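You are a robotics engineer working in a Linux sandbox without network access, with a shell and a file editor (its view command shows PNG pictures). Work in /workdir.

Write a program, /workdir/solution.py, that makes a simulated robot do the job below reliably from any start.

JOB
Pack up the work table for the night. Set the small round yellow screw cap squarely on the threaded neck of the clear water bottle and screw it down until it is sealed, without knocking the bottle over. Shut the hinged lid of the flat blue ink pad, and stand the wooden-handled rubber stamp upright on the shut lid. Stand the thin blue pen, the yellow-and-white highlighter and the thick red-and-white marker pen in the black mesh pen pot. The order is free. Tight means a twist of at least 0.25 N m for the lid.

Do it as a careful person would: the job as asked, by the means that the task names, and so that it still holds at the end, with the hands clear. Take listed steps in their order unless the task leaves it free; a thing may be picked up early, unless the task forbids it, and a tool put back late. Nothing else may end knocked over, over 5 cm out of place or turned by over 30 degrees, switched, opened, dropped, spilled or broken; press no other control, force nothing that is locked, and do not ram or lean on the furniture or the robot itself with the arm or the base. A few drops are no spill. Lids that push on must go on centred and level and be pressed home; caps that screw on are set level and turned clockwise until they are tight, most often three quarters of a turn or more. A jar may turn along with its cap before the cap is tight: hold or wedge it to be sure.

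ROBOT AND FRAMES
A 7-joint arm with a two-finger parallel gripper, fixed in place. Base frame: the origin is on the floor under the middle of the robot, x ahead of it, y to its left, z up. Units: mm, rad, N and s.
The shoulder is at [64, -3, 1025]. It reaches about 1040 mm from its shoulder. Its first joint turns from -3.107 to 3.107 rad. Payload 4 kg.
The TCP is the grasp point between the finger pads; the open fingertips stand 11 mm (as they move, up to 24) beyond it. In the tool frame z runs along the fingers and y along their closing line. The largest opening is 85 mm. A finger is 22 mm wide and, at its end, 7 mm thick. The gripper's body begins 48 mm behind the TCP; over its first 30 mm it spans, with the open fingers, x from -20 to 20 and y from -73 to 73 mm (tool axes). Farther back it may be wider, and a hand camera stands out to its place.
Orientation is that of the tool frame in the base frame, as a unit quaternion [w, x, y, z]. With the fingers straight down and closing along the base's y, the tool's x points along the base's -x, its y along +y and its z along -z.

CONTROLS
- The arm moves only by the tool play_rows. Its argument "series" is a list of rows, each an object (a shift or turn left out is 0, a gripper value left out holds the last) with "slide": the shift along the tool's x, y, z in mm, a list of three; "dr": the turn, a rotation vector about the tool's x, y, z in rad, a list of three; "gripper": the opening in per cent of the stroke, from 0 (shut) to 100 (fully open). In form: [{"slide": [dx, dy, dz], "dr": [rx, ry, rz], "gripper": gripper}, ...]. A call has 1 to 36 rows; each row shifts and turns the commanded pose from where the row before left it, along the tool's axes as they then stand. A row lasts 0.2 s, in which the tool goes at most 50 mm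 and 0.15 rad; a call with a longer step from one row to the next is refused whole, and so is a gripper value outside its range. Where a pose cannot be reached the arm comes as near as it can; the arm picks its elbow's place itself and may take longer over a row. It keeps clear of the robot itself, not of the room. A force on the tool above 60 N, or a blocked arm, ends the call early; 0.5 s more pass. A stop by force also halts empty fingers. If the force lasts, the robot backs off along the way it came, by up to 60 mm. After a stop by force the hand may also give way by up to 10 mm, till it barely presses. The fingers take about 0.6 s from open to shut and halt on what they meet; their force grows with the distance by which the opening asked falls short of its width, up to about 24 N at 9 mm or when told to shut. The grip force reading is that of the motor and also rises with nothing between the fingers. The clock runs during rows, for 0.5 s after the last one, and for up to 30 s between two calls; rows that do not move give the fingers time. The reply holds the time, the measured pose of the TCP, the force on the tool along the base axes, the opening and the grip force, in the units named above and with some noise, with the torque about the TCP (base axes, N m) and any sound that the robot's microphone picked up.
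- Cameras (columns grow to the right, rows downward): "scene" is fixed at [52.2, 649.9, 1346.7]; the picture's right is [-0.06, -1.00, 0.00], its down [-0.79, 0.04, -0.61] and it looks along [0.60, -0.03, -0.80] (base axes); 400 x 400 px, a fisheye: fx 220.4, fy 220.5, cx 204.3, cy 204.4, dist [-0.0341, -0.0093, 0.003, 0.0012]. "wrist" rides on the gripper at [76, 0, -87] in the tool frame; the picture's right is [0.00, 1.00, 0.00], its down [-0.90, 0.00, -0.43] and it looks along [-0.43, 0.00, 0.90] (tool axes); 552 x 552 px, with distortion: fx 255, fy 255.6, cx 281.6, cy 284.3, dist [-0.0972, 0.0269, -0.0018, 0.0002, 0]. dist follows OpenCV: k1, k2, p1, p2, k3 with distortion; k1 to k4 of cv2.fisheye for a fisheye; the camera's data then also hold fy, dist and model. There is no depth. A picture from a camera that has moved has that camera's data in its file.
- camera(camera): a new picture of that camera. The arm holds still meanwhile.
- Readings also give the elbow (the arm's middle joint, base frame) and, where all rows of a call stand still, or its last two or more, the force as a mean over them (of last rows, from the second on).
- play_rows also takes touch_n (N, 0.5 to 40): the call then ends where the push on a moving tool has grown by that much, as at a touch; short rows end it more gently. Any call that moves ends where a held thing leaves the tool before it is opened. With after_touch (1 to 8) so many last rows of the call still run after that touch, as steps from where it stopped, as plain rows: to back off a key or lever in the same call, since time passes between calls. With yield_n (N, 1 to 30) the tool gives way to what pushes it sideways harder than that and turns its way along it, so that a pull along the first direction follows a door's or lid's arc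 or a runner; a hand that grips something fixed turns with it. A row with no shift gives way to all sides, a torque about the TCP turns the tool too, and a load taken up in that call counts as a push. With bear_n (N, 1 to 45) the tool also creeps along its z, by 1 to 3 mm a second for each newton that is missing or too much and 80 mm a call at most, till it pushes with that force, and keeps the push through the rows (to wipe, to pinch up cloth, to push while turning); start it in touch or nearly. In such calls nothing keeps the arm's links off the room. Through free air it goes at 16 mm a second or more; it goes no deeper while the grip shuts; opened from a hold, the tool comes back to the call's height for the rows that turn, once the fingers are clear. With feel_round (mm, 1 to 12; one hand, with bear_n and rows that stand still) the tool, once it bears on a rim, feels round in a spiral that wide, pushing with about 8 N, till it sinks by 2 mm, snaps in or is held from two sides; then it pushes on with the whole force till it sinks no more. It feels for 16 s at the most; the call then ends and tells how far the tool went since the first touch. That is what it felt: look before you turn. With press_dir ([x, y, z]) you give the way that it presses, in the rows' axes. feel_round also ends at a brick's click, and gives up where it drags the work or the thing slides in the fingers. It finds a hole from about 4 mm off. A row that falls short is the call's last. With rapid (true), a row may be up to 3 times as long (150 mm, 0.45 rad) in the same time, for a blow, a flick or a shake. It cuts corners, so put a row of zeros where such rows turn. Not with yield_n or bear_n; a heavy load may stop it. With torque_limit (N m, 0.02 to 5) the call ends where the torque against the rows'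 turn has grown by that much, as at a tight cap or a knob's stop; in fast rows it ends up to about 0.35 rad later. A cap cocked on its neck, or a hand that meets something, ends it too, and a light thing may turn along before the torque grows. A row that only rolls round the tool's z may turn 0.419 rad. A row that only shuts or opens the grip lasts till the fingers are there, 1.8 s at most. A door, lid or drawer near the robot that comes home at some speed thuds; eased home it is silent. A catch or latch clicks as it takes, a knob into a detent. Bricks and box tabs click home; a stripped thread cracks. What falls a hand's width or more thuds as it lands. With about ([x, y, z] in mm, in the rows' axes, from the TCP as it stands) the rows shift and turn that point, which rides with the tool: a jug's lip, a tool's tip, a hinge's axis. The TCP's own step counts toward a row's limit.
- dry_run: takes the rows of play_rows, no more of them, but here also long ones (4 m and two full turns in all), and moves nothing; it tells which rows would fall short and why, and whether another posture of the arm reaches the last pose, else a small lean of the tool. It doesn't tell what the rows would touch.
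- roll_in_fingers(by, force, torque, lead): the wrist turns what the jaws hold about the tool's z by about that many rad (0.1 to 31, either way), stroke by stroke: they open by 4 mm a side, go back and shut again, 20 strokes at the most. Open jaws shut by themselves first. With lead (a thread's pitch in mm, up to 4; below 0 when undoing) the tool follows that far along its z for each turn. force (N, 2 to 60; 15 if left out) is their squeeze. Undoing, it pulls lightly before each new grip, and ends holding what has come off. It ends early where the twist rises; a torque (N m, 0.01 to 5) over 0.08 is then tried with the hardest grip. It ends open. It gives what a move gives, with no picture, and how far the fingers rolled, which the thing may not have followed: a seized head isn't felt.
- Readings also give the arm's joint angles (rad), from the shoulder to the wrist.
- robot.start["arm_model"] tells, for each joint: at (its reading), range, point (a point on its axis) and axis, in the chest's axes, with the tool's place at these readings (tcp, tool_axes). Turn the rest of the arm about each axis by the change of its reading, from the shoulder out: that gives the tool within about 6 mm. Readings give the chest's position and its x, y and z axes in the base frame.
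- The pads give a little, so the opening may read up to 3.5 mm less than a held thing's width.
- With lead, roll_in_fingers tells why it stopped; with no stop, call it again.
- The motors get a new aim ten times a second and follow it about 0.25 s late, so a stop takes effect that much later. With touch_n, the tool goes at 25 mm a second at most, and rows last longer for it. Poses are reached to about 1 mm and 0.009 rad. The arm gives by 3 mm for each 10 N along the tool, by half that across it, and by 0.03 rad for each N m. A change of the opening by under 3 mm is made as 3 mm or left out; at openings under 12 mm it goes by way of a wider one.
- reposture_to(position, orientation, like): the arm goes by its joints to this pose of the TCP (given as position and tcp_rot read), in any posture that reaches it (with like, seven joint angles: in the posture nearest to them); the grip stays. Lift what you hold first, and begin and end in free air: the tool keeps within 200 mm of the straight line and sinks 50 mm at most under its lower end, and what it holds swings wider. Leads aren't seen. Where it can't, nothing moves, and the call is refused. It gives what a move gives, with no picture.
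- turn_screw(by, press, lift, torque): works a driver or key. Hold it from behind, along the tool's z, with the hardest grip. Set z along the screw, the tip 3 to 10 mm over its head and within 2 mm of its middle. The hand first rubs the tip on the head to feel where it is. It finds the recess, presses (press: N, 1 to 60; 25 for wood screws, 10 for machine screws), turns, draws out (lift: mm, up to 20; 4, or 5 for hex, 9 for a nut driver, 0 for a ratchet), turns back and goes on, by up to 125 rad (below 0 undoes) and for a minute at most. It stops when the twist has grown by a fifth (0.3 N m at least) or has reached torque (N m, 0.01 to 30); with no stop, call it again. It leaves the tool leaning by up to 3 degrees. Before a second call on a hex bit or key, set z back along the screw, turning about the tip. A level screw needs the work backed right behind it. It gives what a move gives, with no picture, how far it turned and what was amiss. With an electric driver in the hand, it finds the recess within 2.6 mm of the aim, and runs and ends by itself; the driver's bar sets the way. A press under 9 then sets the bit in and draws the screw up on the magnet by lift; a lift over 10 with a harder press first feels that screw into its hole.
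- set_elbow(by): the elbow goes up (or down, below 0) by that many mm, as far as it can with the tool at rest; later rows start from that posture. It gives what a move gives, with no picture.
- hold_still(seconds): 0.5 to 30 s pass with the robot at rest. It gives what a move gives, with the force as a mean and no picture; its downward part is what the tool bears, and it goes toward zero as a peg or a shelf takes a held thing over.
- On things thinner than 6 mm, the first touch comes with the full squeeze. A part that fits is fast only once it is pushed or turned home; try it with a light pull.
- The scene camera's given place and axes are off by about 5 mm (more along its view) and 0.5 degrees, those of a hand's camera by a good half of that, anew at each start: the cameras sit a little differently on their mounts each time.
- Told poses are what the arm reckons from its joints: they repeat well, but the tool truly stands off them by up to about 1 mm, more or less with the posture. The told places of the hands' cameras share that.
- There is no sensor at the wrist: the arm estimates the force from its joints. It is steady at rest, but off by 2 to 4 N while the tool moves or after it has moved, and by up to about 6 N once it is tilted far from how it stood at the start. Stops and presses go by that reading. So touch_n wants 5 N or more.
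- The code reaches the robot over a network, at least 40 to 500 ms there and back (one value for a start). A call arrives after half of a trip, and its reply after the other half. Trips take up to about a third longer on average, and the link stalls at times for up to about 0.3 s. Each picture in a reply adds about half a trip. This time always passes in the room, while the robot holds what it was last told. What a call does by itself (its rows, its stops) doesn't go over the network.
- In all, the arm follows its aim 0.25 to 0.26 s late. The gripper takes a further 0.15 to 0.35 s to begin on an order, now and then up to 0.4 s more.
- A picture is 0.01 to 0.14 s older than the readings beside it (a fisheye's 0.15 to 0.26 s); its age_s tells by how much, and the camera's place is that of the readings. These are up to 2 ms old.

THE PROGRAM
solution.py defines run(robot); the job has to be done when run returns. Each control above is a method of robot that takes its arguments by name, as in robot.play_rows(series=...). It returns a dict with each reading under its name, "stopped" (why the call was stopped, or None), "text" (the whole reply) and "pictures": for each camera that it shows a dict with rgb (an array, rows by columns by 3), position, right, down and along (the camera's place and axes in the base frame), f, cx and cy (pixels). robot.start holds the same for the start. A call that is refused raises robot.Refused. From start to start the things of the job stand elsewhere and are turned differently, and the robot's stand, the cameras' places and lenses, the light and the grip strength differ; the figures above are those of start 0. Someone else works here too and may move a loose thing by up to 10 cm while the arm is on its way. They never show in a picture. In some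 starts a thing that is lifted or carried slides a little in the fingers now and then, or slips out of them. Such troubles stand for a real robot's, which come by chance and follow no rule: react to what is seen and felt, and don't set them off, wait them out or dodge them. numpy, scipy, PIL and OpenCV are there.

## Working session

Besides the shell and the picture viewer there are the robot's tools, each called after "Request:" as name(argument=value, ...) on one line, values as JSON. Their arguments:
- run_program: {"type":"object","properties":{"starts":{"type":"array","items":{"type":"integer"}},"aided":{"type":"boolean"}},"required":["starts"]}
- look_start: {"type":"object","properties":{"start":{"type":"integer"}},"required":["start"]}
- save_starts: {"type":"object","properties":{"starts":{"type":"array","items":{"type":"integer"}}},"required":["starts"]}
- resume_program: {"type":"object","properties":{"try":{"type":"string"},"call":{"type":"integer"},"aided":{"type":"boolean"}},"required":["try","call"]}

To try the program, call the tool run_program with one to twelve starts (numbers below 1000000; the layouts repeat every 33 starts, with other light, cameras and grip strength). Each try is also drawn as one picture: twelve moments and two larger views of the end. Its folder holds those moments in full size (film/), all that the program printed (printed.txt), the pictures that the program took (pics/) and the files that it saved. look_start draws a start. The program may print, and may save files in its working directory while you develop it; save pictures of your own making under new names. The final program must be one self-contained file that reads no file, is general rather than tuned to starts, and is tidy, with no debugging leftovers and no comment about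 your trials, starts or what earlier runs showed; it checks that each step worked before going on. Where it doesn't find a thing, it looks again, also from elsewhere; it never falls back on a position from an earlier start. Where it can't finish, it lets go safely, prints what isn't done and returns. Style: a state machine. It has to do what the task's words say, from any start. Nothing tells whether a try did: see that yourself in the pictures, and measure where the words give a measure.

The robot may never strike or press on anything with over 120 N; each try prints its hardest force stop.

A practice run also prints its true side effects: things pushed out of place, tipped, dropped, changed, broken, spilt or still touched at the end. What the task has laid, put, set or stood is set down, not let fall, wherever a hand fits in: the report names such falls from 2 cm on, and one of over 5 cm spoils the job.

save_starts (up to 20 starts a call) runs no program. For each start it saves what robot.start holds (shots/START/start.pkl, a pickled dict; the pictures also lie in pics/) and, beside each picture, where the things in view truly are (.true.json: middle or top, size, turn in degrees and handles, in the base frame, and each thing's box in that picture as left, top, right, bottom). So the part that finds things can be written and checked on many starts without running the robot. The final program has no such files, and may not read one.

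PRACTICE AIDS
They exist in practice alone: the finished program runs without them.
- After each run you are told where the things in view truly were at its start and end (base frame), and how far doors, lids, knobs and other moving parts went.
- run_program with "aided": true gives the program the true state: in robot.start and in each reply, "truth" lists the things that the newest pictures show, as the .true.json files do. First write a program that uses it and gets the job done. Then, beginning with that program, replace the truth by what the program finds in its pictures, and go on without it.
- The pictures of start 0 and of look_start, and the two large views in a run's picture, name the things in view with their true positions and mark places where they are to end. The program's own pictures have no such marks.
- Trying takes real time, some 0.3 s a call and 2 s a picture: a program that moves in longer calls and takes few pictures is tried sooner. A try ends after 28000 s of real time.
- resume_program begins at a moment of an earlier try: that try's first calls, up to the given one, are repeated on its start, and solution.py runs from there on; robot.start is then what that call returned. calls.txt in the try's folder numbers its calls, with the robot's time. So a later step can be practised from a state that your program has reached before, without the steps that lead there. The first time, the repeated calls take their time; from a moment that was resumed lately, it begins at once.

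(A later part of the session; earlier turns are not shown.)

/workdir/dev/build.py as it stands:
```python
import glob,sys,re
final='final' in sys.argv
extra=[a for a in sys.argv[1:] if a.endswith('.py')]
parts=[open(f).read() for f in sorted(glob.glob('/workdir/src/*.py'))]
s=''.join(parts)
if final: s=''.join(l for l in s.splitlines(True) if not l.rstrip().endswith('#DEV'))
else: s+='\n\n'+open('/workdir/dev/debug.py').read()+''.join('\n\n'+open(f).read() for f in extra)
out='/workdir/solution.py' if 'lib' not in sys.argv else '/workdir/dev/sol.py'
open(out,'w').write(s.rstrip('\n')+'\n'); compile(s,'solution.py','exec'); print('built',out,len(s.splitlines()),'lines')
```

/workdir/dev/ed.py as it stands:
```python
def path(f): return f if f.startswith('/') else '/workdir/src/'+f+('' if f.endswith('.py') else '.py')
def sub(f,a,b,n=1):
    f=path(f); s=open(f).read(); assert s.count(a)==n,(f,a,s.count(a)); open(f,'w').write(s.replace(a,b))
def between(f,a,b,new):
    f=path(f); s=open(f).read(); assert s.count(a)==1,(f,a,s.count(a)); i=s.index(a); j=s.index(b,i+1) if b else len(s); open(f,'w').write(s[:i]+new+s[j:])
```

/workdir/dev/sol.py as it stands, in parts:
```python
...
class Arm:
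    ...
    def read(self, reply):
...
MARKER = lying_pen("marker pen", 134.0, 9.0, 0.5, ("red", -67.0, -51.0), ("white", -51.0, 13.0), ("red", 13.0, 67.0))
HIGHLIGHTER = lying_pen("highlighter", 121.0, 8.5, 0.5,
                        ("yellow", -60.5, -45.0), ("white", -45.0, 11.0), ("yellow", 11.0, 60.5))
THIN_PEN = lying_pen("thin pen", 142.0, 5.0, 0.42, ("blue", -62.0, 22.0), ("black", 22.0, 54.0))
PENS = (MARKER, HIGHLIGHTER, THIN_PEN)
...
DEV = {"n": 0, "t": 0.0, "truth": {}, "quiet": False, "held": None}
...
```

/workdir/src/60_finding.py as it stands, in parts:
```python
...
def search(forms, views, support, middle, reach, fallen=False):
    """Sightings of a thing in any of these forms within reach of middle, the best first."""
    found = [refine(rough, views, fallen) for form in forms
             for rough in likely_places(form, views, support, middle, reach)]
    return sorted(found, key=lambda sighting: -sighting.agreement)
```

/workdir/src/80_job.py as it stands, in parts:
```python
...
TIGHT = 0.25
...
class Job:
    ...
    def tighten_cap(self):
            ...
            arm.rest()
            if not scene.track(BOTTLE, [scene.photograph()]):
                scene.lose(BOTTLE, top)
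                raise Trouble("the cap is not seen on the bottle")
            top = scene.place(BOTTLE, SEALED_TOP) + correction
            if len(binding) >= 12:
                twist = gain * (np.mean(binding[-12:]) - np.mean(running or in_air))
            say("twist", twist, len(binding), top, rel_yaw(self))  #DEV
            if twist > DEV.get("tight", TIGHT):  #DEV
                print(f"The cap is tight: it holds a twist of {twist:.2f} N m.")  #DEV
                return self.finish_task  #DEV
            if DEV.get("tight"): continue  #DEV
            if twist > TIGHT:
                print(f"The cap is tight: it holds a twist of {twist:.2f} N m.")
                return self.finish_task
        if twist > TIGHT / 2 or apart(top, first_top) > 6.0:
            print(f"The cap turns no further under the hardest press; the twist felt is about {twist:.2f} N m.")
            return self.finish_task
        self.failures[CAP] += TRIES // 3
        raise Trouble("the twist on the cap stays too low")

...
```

```bash
cd /workdir && cat src/30_planner.py src/70_scene.py
```

```text
# ---------------------------------------------------------------------------- keeping clear

CLUTTER_HEIGHT = 35.0
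UNSEEN_HEIGHT = 320.0
POSSIBLE_SHIFT = 100.0
SWIVELS = (0.0, -0.7, 0.7)
NO_LOAD = np.zeros((0, 4))


def finger_balls(width):
    """Balls (x, y, z, radius in tool axes) that cover the fingers and their links."""
    tip, half = fingertip(width), width / 2
    one = [(-6, half + 4, tip - 5, 5.5), (6, half + 4, tip - 5, 5.5), (0, half + 5, tip - 18, 11),
           (0, half + 12, tip - 38, 15), (0, half / 2 + 33, -45, 18), (0, 52, -68, 20)]
    return np.array([(x, side * y, z, r) for x, y, z, r in one for side in (-1, 1)])


BODY_BALLS = np.array([(0, 0, -72, 26), (0, 0, -105, 44), (0, 0, -145, 58), (0, 0, -190, 52),
                       (0, 0, -235, 48), (0, 0, -275, 48), (0, 0, -310, 52), (52, 0, -100, 18),
                       (80, -22, -98, 20), (80, 0, -98, 20), (80, 22, -98, 20)], float)


@dataclass
class Plan:
    """A way of doing a step: the poses to go through in straight lines, and the posture to begin in."""
    poses: list
    cost: float = 0.0
    detail: object = None
    posture: np.ndarray = None
    room: float = 0.0


class Planner:
    """Chooses postures and joint-space routes that keep the arm off the things on the table."""

    def __init__(self, kinematics, table):
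        self.kinematics = kinematics
        self.table = table
        self.front, self.fence = 0.0, 820.0
        self.random = np.random.default_rng(0)

    def balls(self, q, width, load):
        """The balls of the fingers and their load, then those of the hand's body and the forearm."""
        tcp, tool, joints, _ = self.kinematics.forward(q)
        hand = np.vstack([finger_balls(width), load, BODY_BALLS])
        centres = tcp[:, None] + hand[:, :3] @ np.swapaxes(tool, 1, 2)
        shares = np.array([0.2, 0.4, 0.6, 0.8, 1.0])[:, None]
        forearm = joints[:, None, 5] + shares * (joints[:, None, 3] - joints[:, None, 5])
        return np.hstack([centres, forearm]), np.r_[hand[:, 3], [50.0] * 5], len(hand) - len(BODY_BALLS)

    def room(self, q, width, load, posts, travelling=False):
        """The least gap, in each posture, to the upright cylinders in posts (x, y, radius, top).

        Low clutter counts too; the fingers may come down among it, except while travelling.
        Towards the fence, behind all of the job's things, there may be tall clutter.
        """
        centres, radii, fingers = self.balls(q, width, load)
        gaps = centres[..., 2] - radii - self.table - CLUTTER_HEIGHT
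        if not travelling:
            gaps[:, :fingers] = np.inf
        gaps[:, fingers:] += 0.0 if travelling else 10.0
        gaps = np.minimum(gaps, np.maximum((self.fence - centres[..., 0] - radii) / 3.0,
                                           centres[..., 2] - radii - self.table - UNSEEN_HEIGHT))
        for x, y, radius, top in posts:
            beside = np.hypot(centres[..., 0] - x, centres[..., 1] - y) - radius
            above = centres[..., 2] - top
            outside = np.hypot(np.maximum(beside, 0.0), np.maximum(above, 0.0))
            gaps = np.minimum(gaps, outside + np.minimum(np.maximum(beside, above), 0.0) - radii)
        return gaps.min(1)

    def rank(self, plans, width, posts, load=NO_LOAD, q_now=None, least_room=4.0):
        """The plans that can be carried out, with their postures, the best first. A load should stay over the table."""
        if not plans:
            return []
        swivel = np.tile(SWIVELS, len(plans))
        which = np.repeat(np.arange(len(plans)), len(SWIVELS))
        length = max(len(plan.poses) for plan in plans)
        paths = [plan.poses + plan.poses[-1:] * (length - len(plan.poses)) for plan in plans]
        p = np.array([[pose.p for pose in path] for path in paths])
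        R = np.array([[pose.R for pose in path] for path in paths])
        first, good = self.kinematics.postures(p[which, 0], R[which, 0], swivel)
        q, room, strain = first, np.full(len(first), np.inf), np.zeros(len(first))
        for i in range(length):
            which, first, q, room, strain = (part[good] for part in (which, first, q, room, strain))
            if not len(q):
                return []
            q, good = self.kinematics.solve(p[which, i], R[which, i], q, 4)
            room = np.minimum(room, self.room(q, width, load, posts))
            good &= (room > least_room) & (q[:, 5] > 0.3)
            near_limit = np.maximum(np.abs(q) - self.kinematics.limits[:, 1] + 0.45, 0.0).sum(1)
            near_singular = np.maximum(0.6 - q[:, [3, 5]], 0.0).sum(1)
            strain = np.maximum(strain, 3.0 * near_limit + 2.0 * near_singular)
        cost = strain + 0.5 * np.abs(first[:, 2]) + 4.0 * np.exp(-room / 15.0)
        if len(load):
            cost += np.maximum(self.front - p[which, :, 0].min(1), 0.0) / 30.0
        if q_now is not None:
            cost += 0.25 * np.abs(first - q_now).max(1)
        ranked = [replace(plans[which[i]], cost=plans[which[i]].cost + cost[i], posture=first[i], room=room[i])
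                  for i in np.flatnonzero(good)]
        return sorted(ranked, key=lambda plan: plan.cost)

    def lifted(self, q, by):
        """A posture like q with the hand higher, drawn in as far as the arm's reach demands."""
        pose = self.kinematics.pose(q)
        inward = np.outer(np.arange(0.0, 201.0, 40.0), -level(bearing(pose.p)))
        count = len(inward)
        found, good = self.kinematics.solve(pose.p + by * UP + inward, np.tile(pose.R, (count, 1, 1)),
                                            np.tile(q, (count, 1)), 12, keep_elbow=True)
        good &= self.regular(found)
        return found[np.argmax(good)] if good.any() else None

    def way_out(self, q, width, load, posts):
        """The straight shift, up or back along the hand, that leads from a tight place to the most room."""
        pose = self.kinematics.pose(q)
        shifts = np.array([up * UP - back * pose.R[:, 2] for up in (0.0, 30.0, 60.0) for back in (0.0, 30.0, 60.0)])
        found, rooms = np.tile(q, (len(shifts), 1)), []
        for share in (0.0, 0.3, 0.6, 1.0):
            found, good = self.kinematics.solve(pose.p + share * shifts, np.tile(pose.R, (len(shifts), 1, 1)), found, 6)
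            rooms.append(np.where(good, self.room(found, width, load, posts, travelling=True), -np.inf))
        return shifts[np.argmax(np.where(np.min(rooms, 0) > rooms[0] - 1.0, np.minimum(rooms[-1], 40.0), -np.inf))]

    @staticmethod
    def regular(q):
        """Whether the elbow and the wrist are bent enough for the arm to find each posture."""
        return (q[:, 3] > 0.45) & (q[:, 5] > 0.5)

    @staticmethod
    def between(first, second, step=0.03):
        return np.linspace(first, second, 2 + int(np.abs(second - first).max() / step))

    def route_cost(self, stops, width, load, posts, margin):
        """Time on the way, plus a price for passing low where a thing may have been moved to."""
        q = np.vstack([self.between(a, b) for a, b in zip(stops, stops[1:])])
        posts = [post for post in posts if post[3] > self.table + CLUTTER_HEIGHT]
        room = self.room(q, width, load, posts, travelling=True)
        walked = np.r_[0.0, np.cumsum(np.abs(np.diff(q, axis=0)).max(1))]
        wanted = np.minimum(margin, np.minimum(room[0] - 3.0 + 40.0 * walked,
                                               room[-1] - 3.0 + 40.0 * (walked[-1] - walked)))
        if (room < wanted).any():
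            return np.inf
        widened = [(x, y, radius + POSSIBLE_SHIFT, top) for x, y, radius, top in posts]
        exposed = np.clip(1.0 - self.room(q, width, load, widened, travelling=True) / 15.0, 0.0, 4.0)
        path = np.linalg.norm(np.diff(self.kinematics.forward(q)[0], axis=0), axis=1)
        return walked[-1] + 0.15 * len(stops) + 0.004 * (exposed[1:] * path).sum()

    def route(self, start, goal, width, load, posts, direct=True):
        """The postures to stop at on a free way from start to goal, each a short hop from the last; or None."""
        rises = [[[]] + [[q] for q in (self.lifted(end, by) for by in (90.0, 180.0, 270.0)) if q is not None]
                 for end in (start, goal)]
        ways = [[start, *up, *down, goal] for up, down in itertools.product(*rises) if direct]
        for margin in (30.0, 30.0, 20.0, 12.0):
            costs = [self.route_cost(stops, width, load, posts, margin) for stops in ways]
            if min(costs, default=np.inf) < np.inf:
                stops = ways[int(np.argmin(costs))]
                return [q for a, b in zip(stops, stops[1:]) for q in self.hops(a, b)]
            ways = [[start, *rises[0][self.random.integers(len(rises[0]))], self.detour(start, goal),
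                     *rises[1][self.random.integers(len(rises[1]))], goal] for _ in range(40)]
        return None

    def detour(self, start, goal):
        """A random posture between two others, with the arm drawn up."""
        q = start + self.random.uniform(0.2, 0.8) * (goal - start) + self.random.normal(0.0, 0.2, 7)
        q[1], q[3] = self.random.uniform(-0.1, 0.4), self.random.uniform(0.9, 1.7)
        q[5] = max(q[5], 0.7)
        return np.clip(q, self.kinematics.limits[:, 0] + 0.15, self.kinematics.limits[:, 1] - 0.15)

    def hops(self, start, goal):
        """Split a joint move until the TCP stays near a straight line in each part, as the arm requires."""
        path = self.kinematics.forward(self.between(start, goal, 0.1))[0]
        bulge = np.linalg.norm(path - np.linspace(path[0], path[-1], len(path)), axis=1).max()
        if bulge < 120.0 and path[:, 2].min() > min(path[0, 2], path[-1, 2]) - 25.0:
            return [goal]
        middles = start + np.outer((0.5, 0.4, 0.6, 0.3, 0.7, 0.2, 0.8), goal - start)
        middle = middles[np.argmax(self.regular(middles))]
        return self.hops(start, middle) + self.hops(middle, goal)


# ---------------------------------------------------------------------------- what the robot knows

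# Where the camera surveys the table from: x, y, height over the shoulder, heading and tilt.
SURVEY = ((400, -80, 265, 0.0, 0.3), (400, 200, 265, 0.2, 0.3), (340, 470, 265, 0.5, 0.3),
          (520, 330, 205, 1.9, 0.0), (620, 220, 245, 0.3, 0.5), (580, 60, 205, -1.3, 0.0))
WORK_MIDDLE, WORK_REACH = (600.0, 200.0), 600.0
HEADINGS = np.linspace(0.0, 2 * math.pi, 18, endpoint=False)


class Clutter:
    """A map of where the fingers should not come down: where the table top is not bare, or where they met something."""

    STEP = 4.0

    def __init__(self):
        offsets = np.arange(-WORK_REACH, WORK_REACH, self.STEP)
        self.cells = np.dstack(np.meshgrid(WORK_MIDDLE[0] + offsets, WORK_MIDDLE[1] + offsets))
        self.weights = np.zeros(self.cells.shape[:2], np.float32)

    def near(self, place, radius):
        return np.linalg.norm(self.cells - place[:2], axis=2) < radius

    def note_views(self, views, table, posts):
        """Mark what no view shows as bare wood, apart from the job's own things."""
        spots = np.dstack([self.cells, np.full(self.weights.shape, table)])
        wood = COLOURS.index("wood")
        covered = np.max([sample(view.evidence[wood], view.project(spots)) for view in views], 0) <= 0.0
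        for post in posts:
            covered &= ~self.near(post, post[2] + 6.0)
        solid = cv2.erode(covered.astype(np.float32), np.ones((3, 3)))
        self.weights += cv2.GaussianBlur(cv2.dilate(solid, np.ones((9, 9))), (0, 0), 1.0)

    def note_touch(self, places):
        for place in places:
            self.weights += self.near(place, 12.0)

    def under(self, poses, balls, table):
        """The greatest weight under those of the hand's balls that come down low in these poses."""
        low = [centres[centres[:, 2] - balls[:, 3] < table + 20.0, :2]
               for centres in (pose.to_base(balls[:, :3]) for pose in poses if pose.p[2] < table + 120.0)]
        spots = np.vstack([self.cells[0, 0] - 100.0, *low])
        return float(sample(self.weights, (spots[None] - self.cells[0, 0]) / self.STEP).max())


class Hold:
    """A thing between the fingers: x and z of its origin in tool axes, and the hand's tilt that makes it upright."""

    def __init__(self, seen, hand):
        inner = hand.seeing(seen.pose)
        self.form = seen.form
        self.origin = seen.pose.p
        self.numbers = self.as_taken = np.array([inner.p[0], inner.p[2], math.atan2(inner.R[0, 2], -inner.R[2, 2])])
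        self.first_seen = None
        self.change = np.zeros(3)

    @staticmethod
    def pose_for(numbers):
        x, z, slant = numbers
        return Pose(np.array([x, 0.0, z]), aimed(0.0).T @ turn([0.0, slant, 0.0]))

    @property
    def pose(self):
        return self.pose_for(self.numbers)

    def setting(self, origin, heading, pitches=(0.0,)):
        """The hand's pose that brings the thing's origin to a place, at the handiest of these pitches."""
        tilt = min((wrapped(self.numbers[2] - pitch) for pitch in pitches), key=abs)
        return Pose.putting(self.pose.p, origin, aimed(heading, tilt))

    def left_at(self, hand, form, support):
        """How the thing rests in this form once the hand has let go of it."""
        pose = hand.carrying(self.pose)
        return Sighting(form, *pose.p[:2], support, bearing(-pose.R[:, 2]) if form.headings > 1 else 0.0)

    def balls(self):
        return np.column_stack([self.pose.to_base(self.form.bulk[:, :3]), self.form.bulk[:, 3]])

    def watch(self, view):
        """Leave the held thing out of a view, and see how it has slid since the first view of it."""
        def shape(numbers):
            return self.form.at(view.tool.carrying(self.pose_for(numbers)))

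        start = self.numbers if self.first_seen is None else self.first_seen + self.change
        seen, agreement = fit([view], shape, start, (2.0, 2.0, 0.06), least_in_sight=0.2, stiffness=3.0)
        if self.first_seen is None:
            self.first_seen = seen
        if agreement > 0.55:
            self.change = seen - self.first_seen
        if self.form in PENS:
            self.numbers = self.as_taken + self.change
        watched(self, view, seen, agreement, np.linalg.norm(np.subtract(*[view.project(np.vstack([piece for _, piece in shape(numbers)])) for numbers in (seen, start)]), axis=1).mean())  #DEV
        ball = turned((-1.0, 0.4), (-0.4, 1.0), (0.4, 1.0), (1.0, 0.4))
        view.hide([piece for _, piece in shape(self.first_seen + self.change)]
                  + [view.tool.to_base(centre) + radius * ball for *centre, radius in self.balls()])

    def note_touch(self, early):
        """Work out a slide from how much too early the thing touched down, and how far it has gone across the view.

        A small one is taken for no slide. Return how far off the thing is, in tool axes, if that choice is wrong.
        """
        x, z, slant = self.as_taken
        down = np.array([-math.sin(slant), math.cos(slant)])
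        across = np.array([z - HAND_CAMERA[2], HAND_CAMERA[0] - x])
        slide = np.linalg.solve([down, across], [early + down @ (self.numbers[:2] - (x, z)), across @ self.change[:2]])
        say("slide", early, self.change, slide)  #DEV
        slid = np.linalg.norm(slide) > 2.2
        self.numbers = self.as_taken + np.r_[slide, 0.0] * slid
        return np.insert(-slide if slid else slide, 1, 0.0)


class Scene:
    """What has been seen of the table, the looks that keep it up to date, and the ways across it."""

    def __init__(self, robot):
        self.robot = robot
        self.arm = Arm(robot)
        kinematics = Kinematics(robot.start)
        self.shoulder = kinematics.shoulder
        self.planner = Planner(kinematics, table=self.shoulder[2] - 25.0)
        self.mount = None
        self.cast = None
        self.known = {}
        self.lost = {}
        self.clutter = Clutter()
        self.free_places = []
        self.in_pot = np.zeros((0, 2))
        self.hold = None

    @property
    def table(self):
        return self.planner.table

    def place(self, thing, height=0.0):
        """The point at a height over the table where a thing was last seen."""
        return at_height(self.known[thing].pose.p, self.table + height)

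    def note_table(self, felt):
        """Take over the table's height from a touch; the camera sits that much further along its view."""
        rise, self.planner.table = felt - self.table, felt
        self.mount[5] -= rise
        self.known = {thing: replace(seen, support=seen.support + rise) for thing, seen in self.known.items()}

    def lose(self, thing, near):
        """Note that a thing has to be looked for again, first near a place."""
        self.known.pop(thing, None)
        self.lost[thing] = at_height(near, self.table)

    # ---- getting about

    def posts(self, without=()):
        posts = [post for thing, seen in self.known.items() if thing not in without
                 for post in seen.form.posts_at(seen.pose)]
        if len(self.in_pot) and POT in self.known and POT not in without:
            posts.append((*self.place(POT)[:2], 55.0, self.table + PEN_TOPS))
        return posts

    def rank(self, plans, without=(), hold=None):
        """The plans that can be carried out with the hand as it is, or with this hold, the best first."""
        hold = hold or self.hold
        width, load = (hold.form.width + 12.0, hold.balls()) if hold else (self.arm.width, NO_LOAD)
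        balls = np.vstack([finger_balls(width), load])
        plans = [replace(plan, cost=plan.cost + 8.0 * self.clutter.under(plan.poses, balls, self.table))
                 for plan in plans]
        return self.planner.rank(plans, width, self.posts(without), load, self.arm.q)

    def go(self, plans, without=()):
        """Go to the beginning of the best plan that there is a way to, and return that plan."""
        arm, planner = self.arm, self.planner
        load = self.hold.balls() if self.hold else NO_LOAD
        for plan in self.rank(plans, without)[:6]:
            for direct in (True, False):
                route = planner.route(arm.q, plan.posture, arm.width, load, self.posts(), direct)
                if not route:
                    shift = planner.way_out(arm.q, arm.width, load, self.posts())
                    say("way out", shift)  #DEV
                    if shift.any():
                        arm.move(arm.aim.shifted(shift), 12.0)
                    break
                say("go", len(route), "room", plan.room, "cost", plan.cost, plan.posture)  #DEV
                if all(arm.take_posture(q, planner.kinematics.pose(q)) for q in route):
                    return plan
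        raise NoWay("the arm has no free way there")

    # ---- looking

    def photograph(self):
        reply = self.robot.camera(camera="wrist")
        keep(reply, self.arm, "", self)  #DEV
        picture = reply["pictures"]["wrist"]
        self.cast = self.cast or colour_cast(picture["rgb"])
        view = View(picture, self.arm.pose, self.arm.width, self.cast)
        if self.mount is not None:
            view.set_mount(self.mount)
        if self.hold:
            self.hold.watch(view)
        return view

    def survey(self):
        """Pictures of the whole table from high up, each time from other places; the first calibrate the camera."""
        views = []
        for x, y, height, heading, tilt in SURVEY:
            camera = np.array([x, y, self.shoulder[2] + height])
            if self.mount is not None:
                camera += self.planner.random.uniform(-60.0, 60.0, 3) * (1.0, 1.0, 0.0)
            self.go([Plan([Pose.putting(HAND_CAMERA, camera - inward * level(bearing(camera)), aimed(heading, tilt))],
                          inward / 20.0) for inward in (0.0, 30.0, 60.0, 120.0)])
            views.append(self.photograph())
        if self.mount is None:
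            self.mount, self.planner.table = calibrate(views)
        return views

    def overlook(self, place, distance, slant=0.0, unlike=None, across=None):
        """A picture of a place from about this distance and slant; if asked, unlike a view or across a heading."""
        plans, lean = [], 0.1 if self.hold else -0.15
        for heading, tilt, further in itertools.product(HEADINGS, np.arange(-0.2, 0.9, 0.2), (0.0, 60.0, 140.0)):
            camera = place - (distance + further) * aimed(heading, tilt + lean)[:, 2]
            cost = 3.0 * abs(tilt + lean - slant) + further / 60.0
            if unlike:
                cost += max(0.0, 4.0 - 10.0 * apart(camera, unlike.camera.p) / distance)
            if across is not None:
                cost += 4.0 * abs(math.cos(heading - across))
            plans.append(Plan([Pose.putting(HAND_CAMERA, camera, aimed(heading, tilt))], cost))
        self.go(plans)
        return self.photograph()

    def look_round(self, place, distance, across=None):
        """Two pictures of a place, from above and at a slant."""
        above = self.overlook(place, distance)
        return [above, self.overlook(place, distance, 0.45 if across is None else 0.65, above, across)]

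    def mistaken(self, thing, sighting):
        """Whether a sighting of the bottle, the pot or the pad is in the place of another of them, seen better."""
        return any(other is not thing and not other.width and not thing.width and seen.agreement > sighting.agreement
                   and apart(seen.pose.p, sighting.pose.p) < other.radius for other, seen in self.known.items())

    def accept(self, thing, found):
        """Note the best of some sightings if it is good enough, and tell whether it is."""
        found = [one for one in found if not self.mistaken(thing, one)]
        report(self, thing, found)  #DEV
        if not found or found[0].agreement < found[0].form.sure:
            return False
        self.known[thing] = found[0]
        self.lost.pop(thing, None)
        self.planner.fence = max(self.planner.fence, found[0].x + 145.0)
        return True

    def track(self, thing, views):
        """Tell whether the views show a known thing, where it was or moved aside, and note where."""
        last = self.known[thing]
        found = [refine(last, views)]
        if found[0].agreement < last.form.sure + 0.15 or apart(found[0].pose.p, last.pose.p) > 6.0:
            found += search([last.form], views, last.support, last.pose.p, POSSIBLE_SHIFT + 30.0)
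        return self.accept(thing, sorted(found, key=lambda one: -one.agreement * backing(one, views)))

    def locate(self, thing, forms):
        """Search for a thing near where it was lost, then all over the table; tell whether it was found."""
        near, views = self.lost.get(thing), []
        for middle, reach in ([] if near is None else [(near, 250.0)]) + [(WORK_MIDDLE, WORK_REACH)]:
            views += self.survey() if middle is WORK_MIDDLE else self.look_round(middle, 400.0)
            candidates = search(forms, views, self.table, middle, reach)
            report(self, thing, candidates)  #DEV
            for _ in range(2):
                candidates = [one for one in candidates
                              if one.agreement > 0.55 * one.form.sure and not self.mistaken(thing, one)]
                if not candidates:
                    break
                if self.inspect(thing, forms, candidates[0]):
                    return True
                candidates = [one for one in candidates if apart(one.pose.p, candidates[0].pose.p) > 45.0]
        return False

    def inspect(self, thing, forms, rough):
        """Look closely at what may be the thing, to see how it rests; tell whether it is the thing."""
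        place = rough.pose.p
        views = self.look_round(place, 250.0, rough.heading if rough.form.pitch and rough.form.headings > 1 else None)
        found = [(backing(one, views), one) for one in search(forms, views, self.table, place, 45.0)]
        if thing.width:
            found += [(backing(one, views) / 1.2, one) for one in search(forms, views, self.table, place, 45.0, True)
                      if one.support > self.table - 3.0 and abs(one.pitch) < 0.6]
        found.sort(key=lambda pair: (pair[1].agreement < pair[1].form.sure, -pair[0]))
        say("inspect", *[(form_name(one.form), round(one.agreement, 2), int(b), round(float(one.support - self.table), 1), round(float(one.pitch), 2)) for b, one in found[:4]])  #DEV
        return self.accept(thing, [one for _, one in found])

    def approach(self, thing, ways, without=()):
        """Go to the beginning of the best of ways() and look at the thing; return the plan, fitted to what is seen."""
        for _ in range(4):
            before = self.known[thing]
            plan = self.go(ways(), without)
            view = self.photograph()
            if self.track(thing, [view]):
                old, new = before.pose, self.known[thing].pose
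                distance, angle = old.off(new)
                if distance < 10.0 and angle < 0.15:
                    return replace(plan, poses=[new.carrying(old.seeing(pose)) for pose in plan.poses])
            elif not self.track(thing, [self.overlook(before.pose.p, 380.0, unlike=view)]):
                self.lose(thing, before.pose.p)
                raise Trouble(f"the {thing.name} is not where it was seen")
        raise Trouble(f"the {thing.name} is not seen in one place for long")

    def confirm(self, thing, slack=8.0):
        """A last look before the hand touches: the thing has to be where it was, as far as it is in sight."""
        last, view = self.known[thing], self.photograph()
        if Window(view, last.pieces()).main_colour_in_sight(last.pieces()) > 0.3:
            seen = refine(last, [view], least_in_sight=0.1)
            say("confirm", thing.name, Window(view, last.pieces()).main_colour_in_sight(last.pieces()), seen.agreement, last.pose.off(seen.pose)[0], last.pose.off(seen.pose)[1], "v%d" % DEV["n"])  #DEV
            distance, angle = last.pose.off(seen.pose)
            if seen.agreement < 0.5 * last.form.sure or distance > slack or angle > 0.15:
                raise Trouble(f"the {thing.name} has moved")
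        else: say("confirm", thing.name, "NOT IN SIGHT", "v%d" % DEV["n"])  #DEV

    def pinpoint(self, thing, poses):
        """Measure a round thing from several sides of the hand's axis; the camera's own error is the same in each.

        Return the correction to what the last view alone says.
        """
        views, seen = [], []
        for pose in poses:
            self.arm.move(pose)
            self.arm.rest()
            views.append(self.photograph())
            seen.append(refine(self.known[thing], views[-1:]))

        def misfit(guess):
            place = at_height(guess, seen[0].pose.p[2])
            return np.concatenate([view.project(place) + guess[2:] - view.project(one.pose.p)
                                   for view, one in zip(views, seen)])

        best = least_squares(misfit, [seen[0].x, seen[0].y, 0.0, 0.0])
        say("pinpoint", best.x, np.abs(best.fun).max(), [round(s.agreement, 2) for s in seen], DEV["truth"].get("water bottle", {}).get("centre"), "axis", self.arm.pose.R[:, 2])  #DEV
        if max(one.agreement for one in seen) < seen[0].form.sure or np.abs(best.fun).max() > 1.5:
            raise Trouble(f"the {thing.name} is not seen in the same place each time")
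        self.known[thing] = replace(seen[0], x=best.x[0], y=best.x[1])
        return self.known[thing].pose.p - seen[-1].pose.p

    def look_into_pot(self):
        """The pens that stand in the pot; note as well which spots in it are taken."""
        views = self.look_round(self.place(POT, POT_RIM), 230.0)
        if not self.track(POT, views):
            self.lose(POT, self.place(POT))
            raise Trouble("the pen pot is not where it was seen")
        pot, areas = self.place(POT), dict.fromkeys(PENS, 0.0)
        layers = {pen: COLOURS.index(pen.pieces[0][0]) for pen in PENS}
        for view, pen in itertools.product(views, PENS):
            inside = np.zeros(view.size, np.uint8)
            fill_outline(inside, view.project(pot + turned((POT_FLOOR, 30.0), (POT_RIM, POT_INSIDE))), 1)
            per_pixel = (np.linalg.norm(pot + POT_RIM * UP - view.camera.p) / view.focal[0]) ** 2
            areas[pen] += per_pixel * np.sum(inside & (view.evidence[layers[pen]] > 0.3))
        offsets = np.dstack(np.meshgrid(*[np.arange(-44.0, 45.0, 4.0)] * 2, [PEN_TOPS - 25.0]))
        pixels = views[0].project(pot + offsets)
        taken = np.max([sample(views[0].evidence[layer], pixels) for layer in layers.values()], axis=0) > 0.3
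        self.in_pot = offsets[taken & (np.hypot(offsets[..., 0], offsets[..., 1]) < 44.0), :2]
        say("in pot", {pen.name: int(area) for pen, area in areas.items()}, len(self.in_pot))  #DEV
        return {pen for pen, area in areas.items() if area > 60.0}
```

```bash
cd /workdir && grep -n "def watched" -A16 dev/debug.py | cut -c1-260; cat dev/m.py; python3 dev/m.py 060_start226 1 38 39 40
```

```text
58:def watched(hold, view, seen, agreement, moved):
59-    t = DEV["fresh"].get(DEV["held"]) if DEV.get("fresh") else None; err = ""
60-    if t: err = view.tool.to_tool(t["centre"]) - hold.pose.to_base([0, 0, CENTRE.get(hold.form.name, 0.0)])
61-    say("held", form_name(hold.form), "%.2f" % agreement, "bias", hold.first_seen - hold.as_taken, "change", seen - hold.first_seen, "px %.1f" % moved, "true", err, "v%d" % DEV["n"])
62-def rel_yaw(job):
63-    if not DEV.get("rel"): return ""
64-    take_truth(job.scene.robot.camera(camera="scene")); take_truth(job.scene.robot.camera(camera="wrist"))
65-    b, c = DEV["truth"].get("water bottle"), DEV["truth"].get("lid")
66-    if not b or not c: return ""
67-    return "rel %d bottle %s yaw %d tilt %s cap %s tilt %s %s" % ((c["yaw"] - b["yaw"]) % 360, b["centre"][:2], b["yaw"], b.get("tilt"), c["centre"], c.get("tilt"), [n for n in ("water bottle", "lid") if n not in DEV["fresh"]])
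import sys; sys.path.insert(0,'dev')
from data import *
run=sys.argv[1]; sc=float(sys.argv[2]); ns=[int(a) for a in sys.argv[3:]]
ims=[]
for n in ns:
    d=load(glob.glob('runs/%s/v%03d*'%(run,n))[0]); im=d['pic']['rgb'].copy(); cv2.putText(im,str(n),(5,25),0,0.9,(255,0,255),2); ims.append(im)
mont(ims,min(len(ims),3 if len(ims)!=4 and len(ims)<=6 else 4),'pics/m.png',sc)
```

```bash
cd /workdir && grep -h "held THIN_PEN" runs/060_start*/log.txt | cut -c1-130; grep -c "" runs/060_start210/calls.txt; grep -n " 53[0-9]\.\| 53[0-9] " runs/060_start210/calls.txt | head -5 | cut -c1-150; sed -n 1,3p runs/060_start210/calls.txt | cut -c1-150
```

```text
[260] held THIN_PEN 0.92 bias [-0.03,3.74,0.05] change [0.,0.,0.] px 3.1 true [0.58,-1.71,-0.01] v38
[271] held THIN_PEN 0.92 bias [-0.03,3.74,0.05] change [-1.54,0.8,0.02] px 2.5 true [1.57,-1.8,-1.05] v39
[273] held THIN_PEN 0.85 bias [-0.03,3.74,0.05] change [-1.64,2.15,0.05] px 1.1 true [1.92,-1.52,-2.22] v40
[284] held THIN_PEN 0.87 bias [-0.03,3.74,0.05] change [0.46,1.82,0.06] px 2.9 true [-0.87,-1.76,-2.5] v41
[279] held THIN_PEN 0.89 bias [-0.17,0.62,0.09] change [0.,0.,0.] px 2.3 true [0.27,-2.26,0.44] v38
[289] held THIN_PEN 0.91 bias [-0.17,0.62,0.09] change [-1.49,2.59,-0.04] px 0.9 true [2.73,-2.17,-2.71] v39
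[292] held THIN_PEN 0.89 bias [-0.17,0.62,0.09] change [-2.34,3.36,-0.06] px 0.6 true [3.97,-1.36,-4.01] v40
[303] held THIN_PEN 0.77 bias [-0.17,0.62,0.09] change [0.84,2.62,-0.] px 3.7 true [0.54,-1.14,-3.75] v41
[271] held THIN_PEN 0.91 bias [-1.39,2.62,0.02] change [0.,0.,0.] px 1.4 true [-0.05,-2.06,-0.06] v45
[287] held THIN_PEN 0.91 bias [-1.39,2.62,0.02] change [-2.35,4.27,0.01] px 1.9 true [2.53,-1.41,-3.96] v46
[289] held THIN_PEN 0.87 bias [-1.39,2.62,0.02] change [-3.21,5.08,-0.04] px 0.9 true [3.38,-1.08,-3.94] v47
[300] held THIN_PEN 0.82 bias [-1.39,2.62,0.02] change [1.15,7.99,0.07] px 6.8 true [-1.42,-1.23,-7.58] v48
[267] held THIN_PEN 0.88 bias [-1.14,3.75,0.] change [0.,0.,0.] px 1.9 true [1.65,-0.08,1.32] v38
[285] held THIN_PEN 0.79 bias [-1.14,3.75,0.] change [-1.12,-0.89,-0.03] px 1.5 true [2.9,0.46,1.64] v39
[287] held THIN_PEN 0.62 bias [-1.14,3.75,0.] change [-0.99,-0.98,-0.04] px 0.3 true [3.46,-1.29,2.06] v40
[297] held THIN_PEN 0.51 bias [-1.14,3.75,0.] change [-1.82,-0.78,-0.07] px 0.8 true [3.78,-0.46,0.94] v41
[280] held THIN_PEN 0.93 bias [-1.43,2.36,0.03] change [0.,0.,0.] px 1.3 true [0.15,-1.31,0.38] v45
[291] held THIN_PEN 0.92 bias [-1.43,2.36,0.03] change [-1.75,2.39,0.02] px 1.6 true [2.49,-0.81,-1.06] v46
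[293] held THIN_PEN 0.90 bias [-1.43,2.36,0.03] change [-2.11,3.87,0.] px 1.0 true [3.12,-1.1,-2.61] v47
[304] held THIN_PEN 0.84 bias [-1.43,2.36,0.03] change [0.29,8.75,0.08] px 6.0 true [0.41,-0.56,-7.91] v48
[250] held THIN_PEN 0.88 bias [-0.57,-0.43,0.06] change [0.,0.,0.] px 2.9 true [-1.22,-1.25,-0.36] v38
[260] held THIN_PEN 0.85 bias [-0.57,-0.43,0.06] change [-2.67,2.95,-0.02] px 2.3 true [0.91,-1.38,-3.3] v39
[261] held THIN_PEN 0.70 bias [-0.57,-0.43,0.06] change [-2.92,5.12,0.] px 1.7 true [2.19,-0.29,-5.15] v40
[272] held THIN_PEN 0.67 bias [-0.57,-0.43,0.06] change [-2.46,9.53,0.04] px 3.9 true [2.8,-1.23,-9.57] v41
[248] held THIN_PEN 0.79 bias [-2.28,3.58,-0.06] change [0.,0.,0.] px 3.6 true [1.71,1.78,-0.08] v38
[259] held THIN_PEN 0.90 bias [-2.28,3.58,-0.06] change [-3.59,4.99,0.09] px 3.0 true [5.23,1.54,-4.19] v39
[272] held THIN_PEN 0.87 bias [-2.28,3.58,-0.06] change [-6.04,5.7,0.11] px 2.6 true [7.99,1.26,-5.15] v40
[490] held THIN_PEN 0.90 bias [-0.77,4.23,-0.02] change [0.,0.,0.] px 1.7 true [1.72,0.92,0.89] v61
[500] held THIN_PEN 0.82 bias [-0.77,4.23,-0.02] change [-1.36,0.91,0.01] px 2.2 true [2.65,0.27,0.61] v62
[502] held THIN_PEN 0.82 bias [-0.77,4.23,-0.02] change [-1.72,2.02,0.01] px 0.6 true [4.07,0.52,-1.2] v63
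[513] held THIN_PEN 0.65 bias [-0.77,4.23,-0.02] change [-2.05,0.84,-0.07] px 1.4 true [4.16,0.23,-0.24] v64
[260] held THIN_PEN 0.87 bias [-0.69,3.02,-0.01] change [0.,0.,0.] px 1.5 true [0.15,-0.41,0.07] v38
[278] held THIN_PEN 0.76 bias [-0.69,3.02,-0.01] change [-2.53,0.51,-0.] px 4.6 true [3.03,0.26,-0.66] v39
[281] held THIN_PEN 0.74 bias [-0.69,3.02,-0.01] change [-3.3,1.3,-0.01] px 1.1 true [3.93,-0.13,-1.8] v40
[291] held THIN_PEN 0.28 bias [-0.69,3.02,-0.01] change [3.3,-11.7,-0.5] px 18.9 true [4.11,0.15,-2.36] v41
[282] held THIN_PEN 0.91 bias [-1.26,0.34,0.04] change [0.,0.,0.] px 2.9 true [-2.47,0.91,-0.56] v44
[293] held THIN_PEN 0.95 bias [-1.26,0.34,0.04] change [-2.64,0.79,0.] px 3.7 true [1.03,0.62,-1.82] v45
[295] held THIN_PEN 0.88 bias [-1.26,0.34,0.04] change [-2.86,1.32,0.01] px 0.4 true [0.89,0.52,-2.53] v46
[306] held THIN_PEN 0.91 bias [-1.26,0.34,0.04] change [-1.6,0.98,0.03] px 1.3 true [-0.44,0.43,-2.25] v47
[250] held THIN_PEN 0.84 bias [-0.69,3.25,-0.03] change [0.,0.,0.] px 1.3 true [1.57,-0.83,1.4] v38
[258] held THIN_PEN 0.82 bias [-0.69,3.25,-0.03] change [-1.09,0.45,0.04] px 2.8 true [2.95,0.05,0.91] v39
[261] held THIN_PEN 0.82 bias [-0.69,3.25,-0.03] change [-2.62,1.75,0.01] px 1.5 true [4.17,-0.41,-0.75] v40
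[271] held THIN_PEN 0.44 bias [-0.69,3.25,-0.03] change [-1.95,-1.43,-0.08] px 1.9 true [4.26,-1.13,-1.76] v41
[248] held THIN_PEN 0.85 bias [-0.53,3.74,-0.02] change [0.,0.,0.] px 1.7 true [2.7,0.19,1.38] v38
[256] held THIN_PEN 0.84 bias [-0.53,3.74,-0.02] change [-0.77,1.06,0.02] px 1.5 true [3.73,0.35,0.22] v39
[258] held THIN_PEN 0.81 bias [-0.53,3.74,-0.02] change [-1.3,1.39,0.01] px 0.6 true [3.95,-0.3,0.23] v40
[269] held THIN_PEN 0.49 bias [-0.53,3.74,-0.02] change [0.03,-3.5,-0.15] px 4.7 true [4.4,-0.13,-0.47] v41
[317] held THIN_PEN 0.85 bias [-3.33,1.08,0.02] change [0.,0.,0.] px 3.7 true [3.25,-1.49,0.14] v46
[327] held THIN_PEN 0.86 bias [-3.33,1.08,0.02] change [-1.67,4.18,0.04] px 2.2 true [4.92,-1.81,-4.21] v47
[333] held THIN_PEN 0.89 bias [-3.33,1.08,0.02] change [-4.16,4.91,0.09] px 2.7 true [7.26,-1.13,-5.69] v48
[638] held THIN_PEN 0.92 bias [-0.88,2.19,0.05] change [0.,0.,0.] px 1.6 true [-1.29,1.33,-0.55] v73
[646] held THIN_PEN 0.92 bias [-0.88,2.19,0.05] change [-1.66,1.21,0.] px 1.9 true [2.02,1.42,-1.11] v74
[648] held THIN_PEN 0.82 bias [-0.88,2.19,0.05] change [-3.05,-1.07,-0.] px 3.8 true [1.91,1.69,-0.34] v75
[660] held THIN_PEN 0.79 bias [-0.88,2.19,0.05] change [3.02,1.06,0.1] px 9.8 true [-2.22,1.25,-1.36] v76
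771
276:276 530.4 s play_rows
277:277 530.6 s camera
278:278 531.1 s camera
279:279 532.8 s play_rows
280:280 534.8 s play_rows
1 10.1 s reposture_to
2 10.4 s camera
3 14.2 s reposture_to
```

```bash
cd /workdir && cat > dev/slides.py <<'EOF'
import glob,re,sys,numpy as np
rows=[]
for d in sorted(glob.glob('/workdir/runs/0[4-9]*_start*')):
    try: L=open(d+'/log.txt').read().split('\n')
    except: continue
    first=None
    for l in L:
        m=re.search(r'held (THIN_PEN|MARKER|HIGHLIGHTER) ([\d.]+) bias \[.*?\] change \[(.*?)\] px [\d.]+ true \[(.*?)\] v(\d+)',l)
        if not m: continue
        ch=np.array([float(a) for a in m[3].split(',')]); tr=np.array([float(a) for a in m[4].split(',')])
        if not ch.any(): first=tr; used=ch; k=0; continue
        k+=1
        if float(m[2])>0.55: used=ch
        if first is None: continue
        true=used[:2]+(tr-first)[[0,2]]
        rows.append((d[14:],m[1],k,float(m[2]),*used,*true,int(m[5])))
print(len(rows))
for name in ('THIN_PEN','MARKER','HIGHLIGHTER'):
    R=[r for r in rows if r[1]==name and r[2]<=2]
    A=np.array([r[4:9] for r in R]); still=np.hypot(A[:,3],A[:,4])<2.5
    print(name,len(R),'still',still.sum(),'est mean',A[still,:3].mean(0).round(2),'sd',A[still,:3].std(0).round(2),'max',np.abs(A[still,:3]).max(0).round(2))
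    for r,s in zip(R,still):
        if not s: print('   ',r[0],r[2],r[3],'est',np.round(r[4:7],2),'true',np.round(r[7:9],1),'v',r[9])
EOF
python3 dev/slides.py; grep -n "def fit" -A32 src/60_finding.py; grep -n "CENTRE *=" dev/debug.py
```

```text
487
THIN_PEN 104 still 101 est mean [-1.83  1.95  0.01] sd [1.1  1.71 0.04] max [6.04 7.87 0.17]
    041_start6 2 0.66 est [-2.88  3.03  0.03] true [-2.3 -1.4] v 37
    044_start11 1 0.8 est [-0.39  0.26  0.02] true [0.8 3. ] v 36
    044_start11 2 0.79 est [-1.64  1.26  0.02] true [3.1 2.7] v 37
MARKER 108 still 105 est mean [-1.68  0.84 -0.01] sd [0.63 0.92 0.01] max [3.68 3.43 0.04]
    044_start11 1 0.88 est [-0.72  0.75  0.02] true [ 3.5 -1. ] v 20
    044_start11 2 0.82 est [-1.07  1.64  0.02] true [ 3.3 -3.5] v 21
    044_start19 2 0.43 est [-2.29  2.11 -0.  ] true [2.3 1.6] v 21
HIGHLIGHTER 104 still 82 est mean [-1.53  0.56  0.  ] sd [0.89 1.46 0.03] max [3.35 3.58 0.09]
    041_start4 1 0.83 est [-1.84  0.11  0.08] true [0.6 2.6] v 46
    041_start8 1 0.87 est [-3.98  4.55  0.1 ] true [-3.1  4.4] v 28
    041_start8 2 0.62 est [-4.87  5.95  0.1 ] true [-2.7  4.3] v 29
    043_start4 2 0.6 est [-1.14  2.46 -0.01] true [ 2.5 -0.6] v 35
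    043_start6 2 0.79 est [-1.85  2.95 -0.01] true [-0.4  3.3] v 41
    044_start11 1 0.85 est [-1.5   0.21  0.01] true [ 3.5 -1.5] v 28
    044_start11 2 0.82 est [-1.78  2.56 -0.02] true [ 3.  -3.5] v 29
    044_start45 2 0.48 est [-3.35  2.91  0.06] true [-1.4  3. ] v 29
    044_start59 1 0.83 est [-2.73  1.47  0.09] true [-3.2  2.9] v 28
    044_start59 2 0.6 est [-2.5   1.66  0.1 ] true [-2.2  2.3] v 29
    047_start15 2 0.64 est [-2.97  7.17  0.08] true [-0.2  6. ] v 29
    047_start17 1 0.88 est [-3.2   5.25  0.11] true [-2.4  5.2] v 28
    047_start17 2 0.48 est [-3.2   5.25  0.11] true [-2.4  6.2] v 29
    048_start12 1 0.86 est [-2.5   1.9   0.03] true [-2.7  1.8] v 28
    048_start8 1 0.81 est [-3.74  4.54  0.08] true [-2.2  4.8] v 35
    048_start8 2 0.62 est [-4.45  4.49  0.08] true [-1.7  3.8] v 36
    060_start210 1 0.76 est [-1.04  1.22 -0.02] true [ 2.7 -0.2] v 31
    060_start210 2 0.39 est [-1.04  1.22 -0.02] true [ 2.9 -1.2] v 32
    060_start221 1 0.65 est [-3.22  2.87  0.12] true [-2.3  5.9] v 31
    060_start221 2 0.55 est [-3.22  2.87  0.12] true [-2.3  5.5] v 32
    060_start222 1 0.85 est [-3.54  2.78  0.14] true [-1.9  5.2] v 38
    060_start222 2 0.65 est [-4.12  4.91  0.13] true [-1.2  4.6] v 39
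99:def fit(views, shape, start, steps, least_in_sight=0.5, stiffness=0.0):
100-    """The numbers near start for which shape(numbers) suits the views best, and how well (0 to 1)."""
101-    start, steps = np.asarray(start, float), np.asarray(steps, float)
102-    change = np.zeros(len(start))
103-
104-    def cost(change):
105-        pieces = shape(start + change * steps)
106-        return stiffness * (change @ change) - sum(window.support(pieces) for window in windows)
107-
108-    for size in (1.0, -0.3):
109-        pieces = shape(start + change * steps)
110-        windows = [window for window in (Window(view, pieces) for view in views)
111-                   if window.in_sight(pieces) > least_in_sight]
112-        if not windows:
113-            return start, 0.0
114-        simplex = change + np.vstack([np.zeros(len(start)), size * np.eye(len(start))])
115-        change = minimize(cost, change, method="Nelder-Mead",
116-                          options={"initial_simplex": simplex, "xatol": 0.06 * abs(size), "fatol": np.inf}).x
117-    best = start + change * steps
118-    agreements = sorted(window.agreement(shape(best)) for window in windows)
119-    return best, float(np.mean(agreements[len(agreements) // 2:]))
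120-
121-
122-def template(form, heading):
123-    """Weights for each colour's map that pick out a thing as seen from straight above."""
124-    pieces = form.at(Sighting(form, 0.0, 0.0, 0.0, heading).pose)
125-    half = math.ceil((form.radius + 12.0) / MAP_STEP)
126-    painted = paint((2 * half + 1,) * 2, pieces, [piece[:, :2] / MAP_STEP + half for _, piece in pieces],
127-                    [-piece[:, 2].max() for _, piece in pieces])
128-    around = cv2.dilate(painted, np.ones((9, 9), np.uint8)) > cv2.dilate(painted, np.ones((3, 3), np.uint8))
129-    around &= painted == 0
130-    layers = [layer for layer in np.unique(painted) if layer]
131-    return {layer - 1: ((painted == layer) / np.sum(painted == layer) - around / around.sum()) / len(layers)
47:CENTRE = {"highlighter": -6.8, "marker pen": -7.5, "stamp": -25.0}
```

View /workdir/pics/m.png

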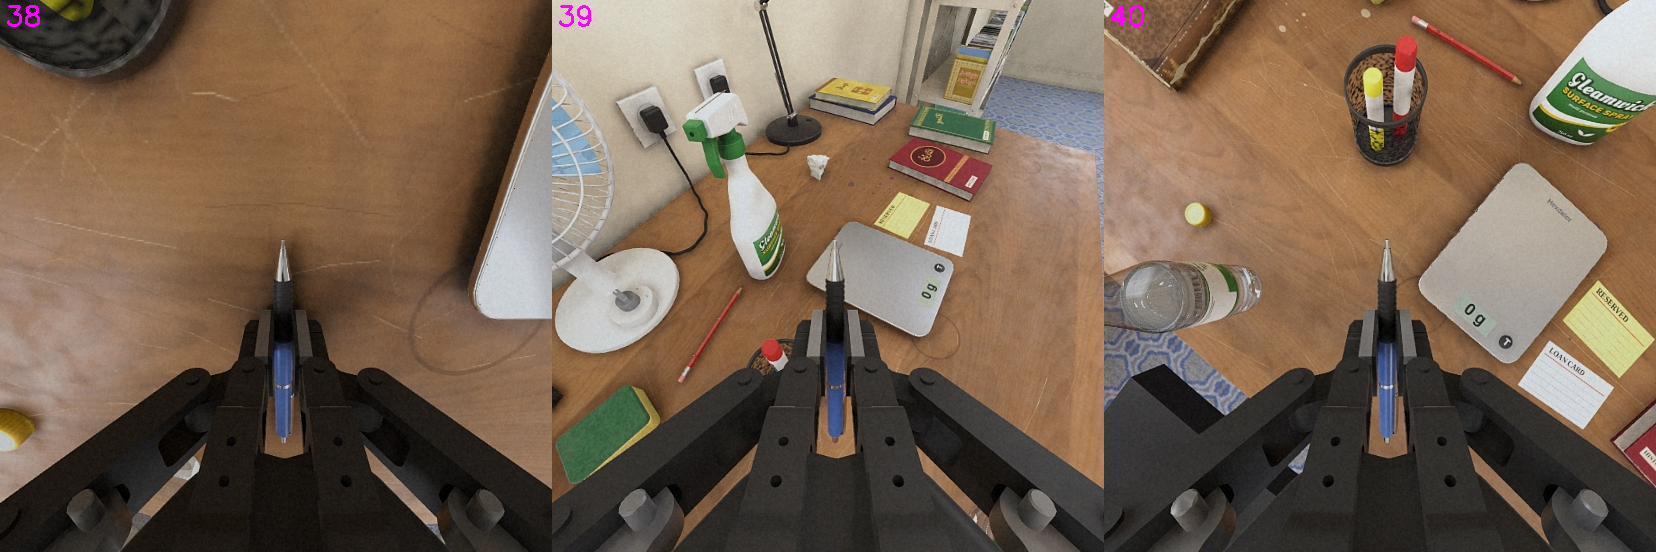

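```bash
cd /workdir && python3 - <<'EOF'
import sys; sys.path.insert(0,'dev')
from ed import *
sub('70_scene','''        """Leave the held thing out of a view, and see how it has slid since the first view of it."""
''','''        """Leave the held thing out of a view, and see how it has slid since the first view of it.

        The thin pen's distance from the camera is uncertain, so only a large slide of it counts.
        """
''')
sub('70_scene','''        if self.form in PENS:
            self.numbers = self.as_taken + self.change
''','''        if self.form in PENS:
            slid = self.form is not THIN_PEN or np.linalg.norm(self.change[:2]) > 10.0
            self.numbers = self.as_taken + self.change * slid
''')
sub('80_job','''            if twist > DEV.get("tight", TIGHT):  #DEV
                print(f"The cap is tight: it holds a twist of {twist:.2f} N m.")  #DEV
                return self.finish_task  #DEV
            if DEV.get("tight"): continue  #DEV
''','')
EOF
printf 'DEV["rel"]=1\nDEV["tasks"]=["cap"]\n' > dev/xc.py && python3 dev/build.py dev/xc.py
```

```text
built /workdir/solution.py 2192 lines
```

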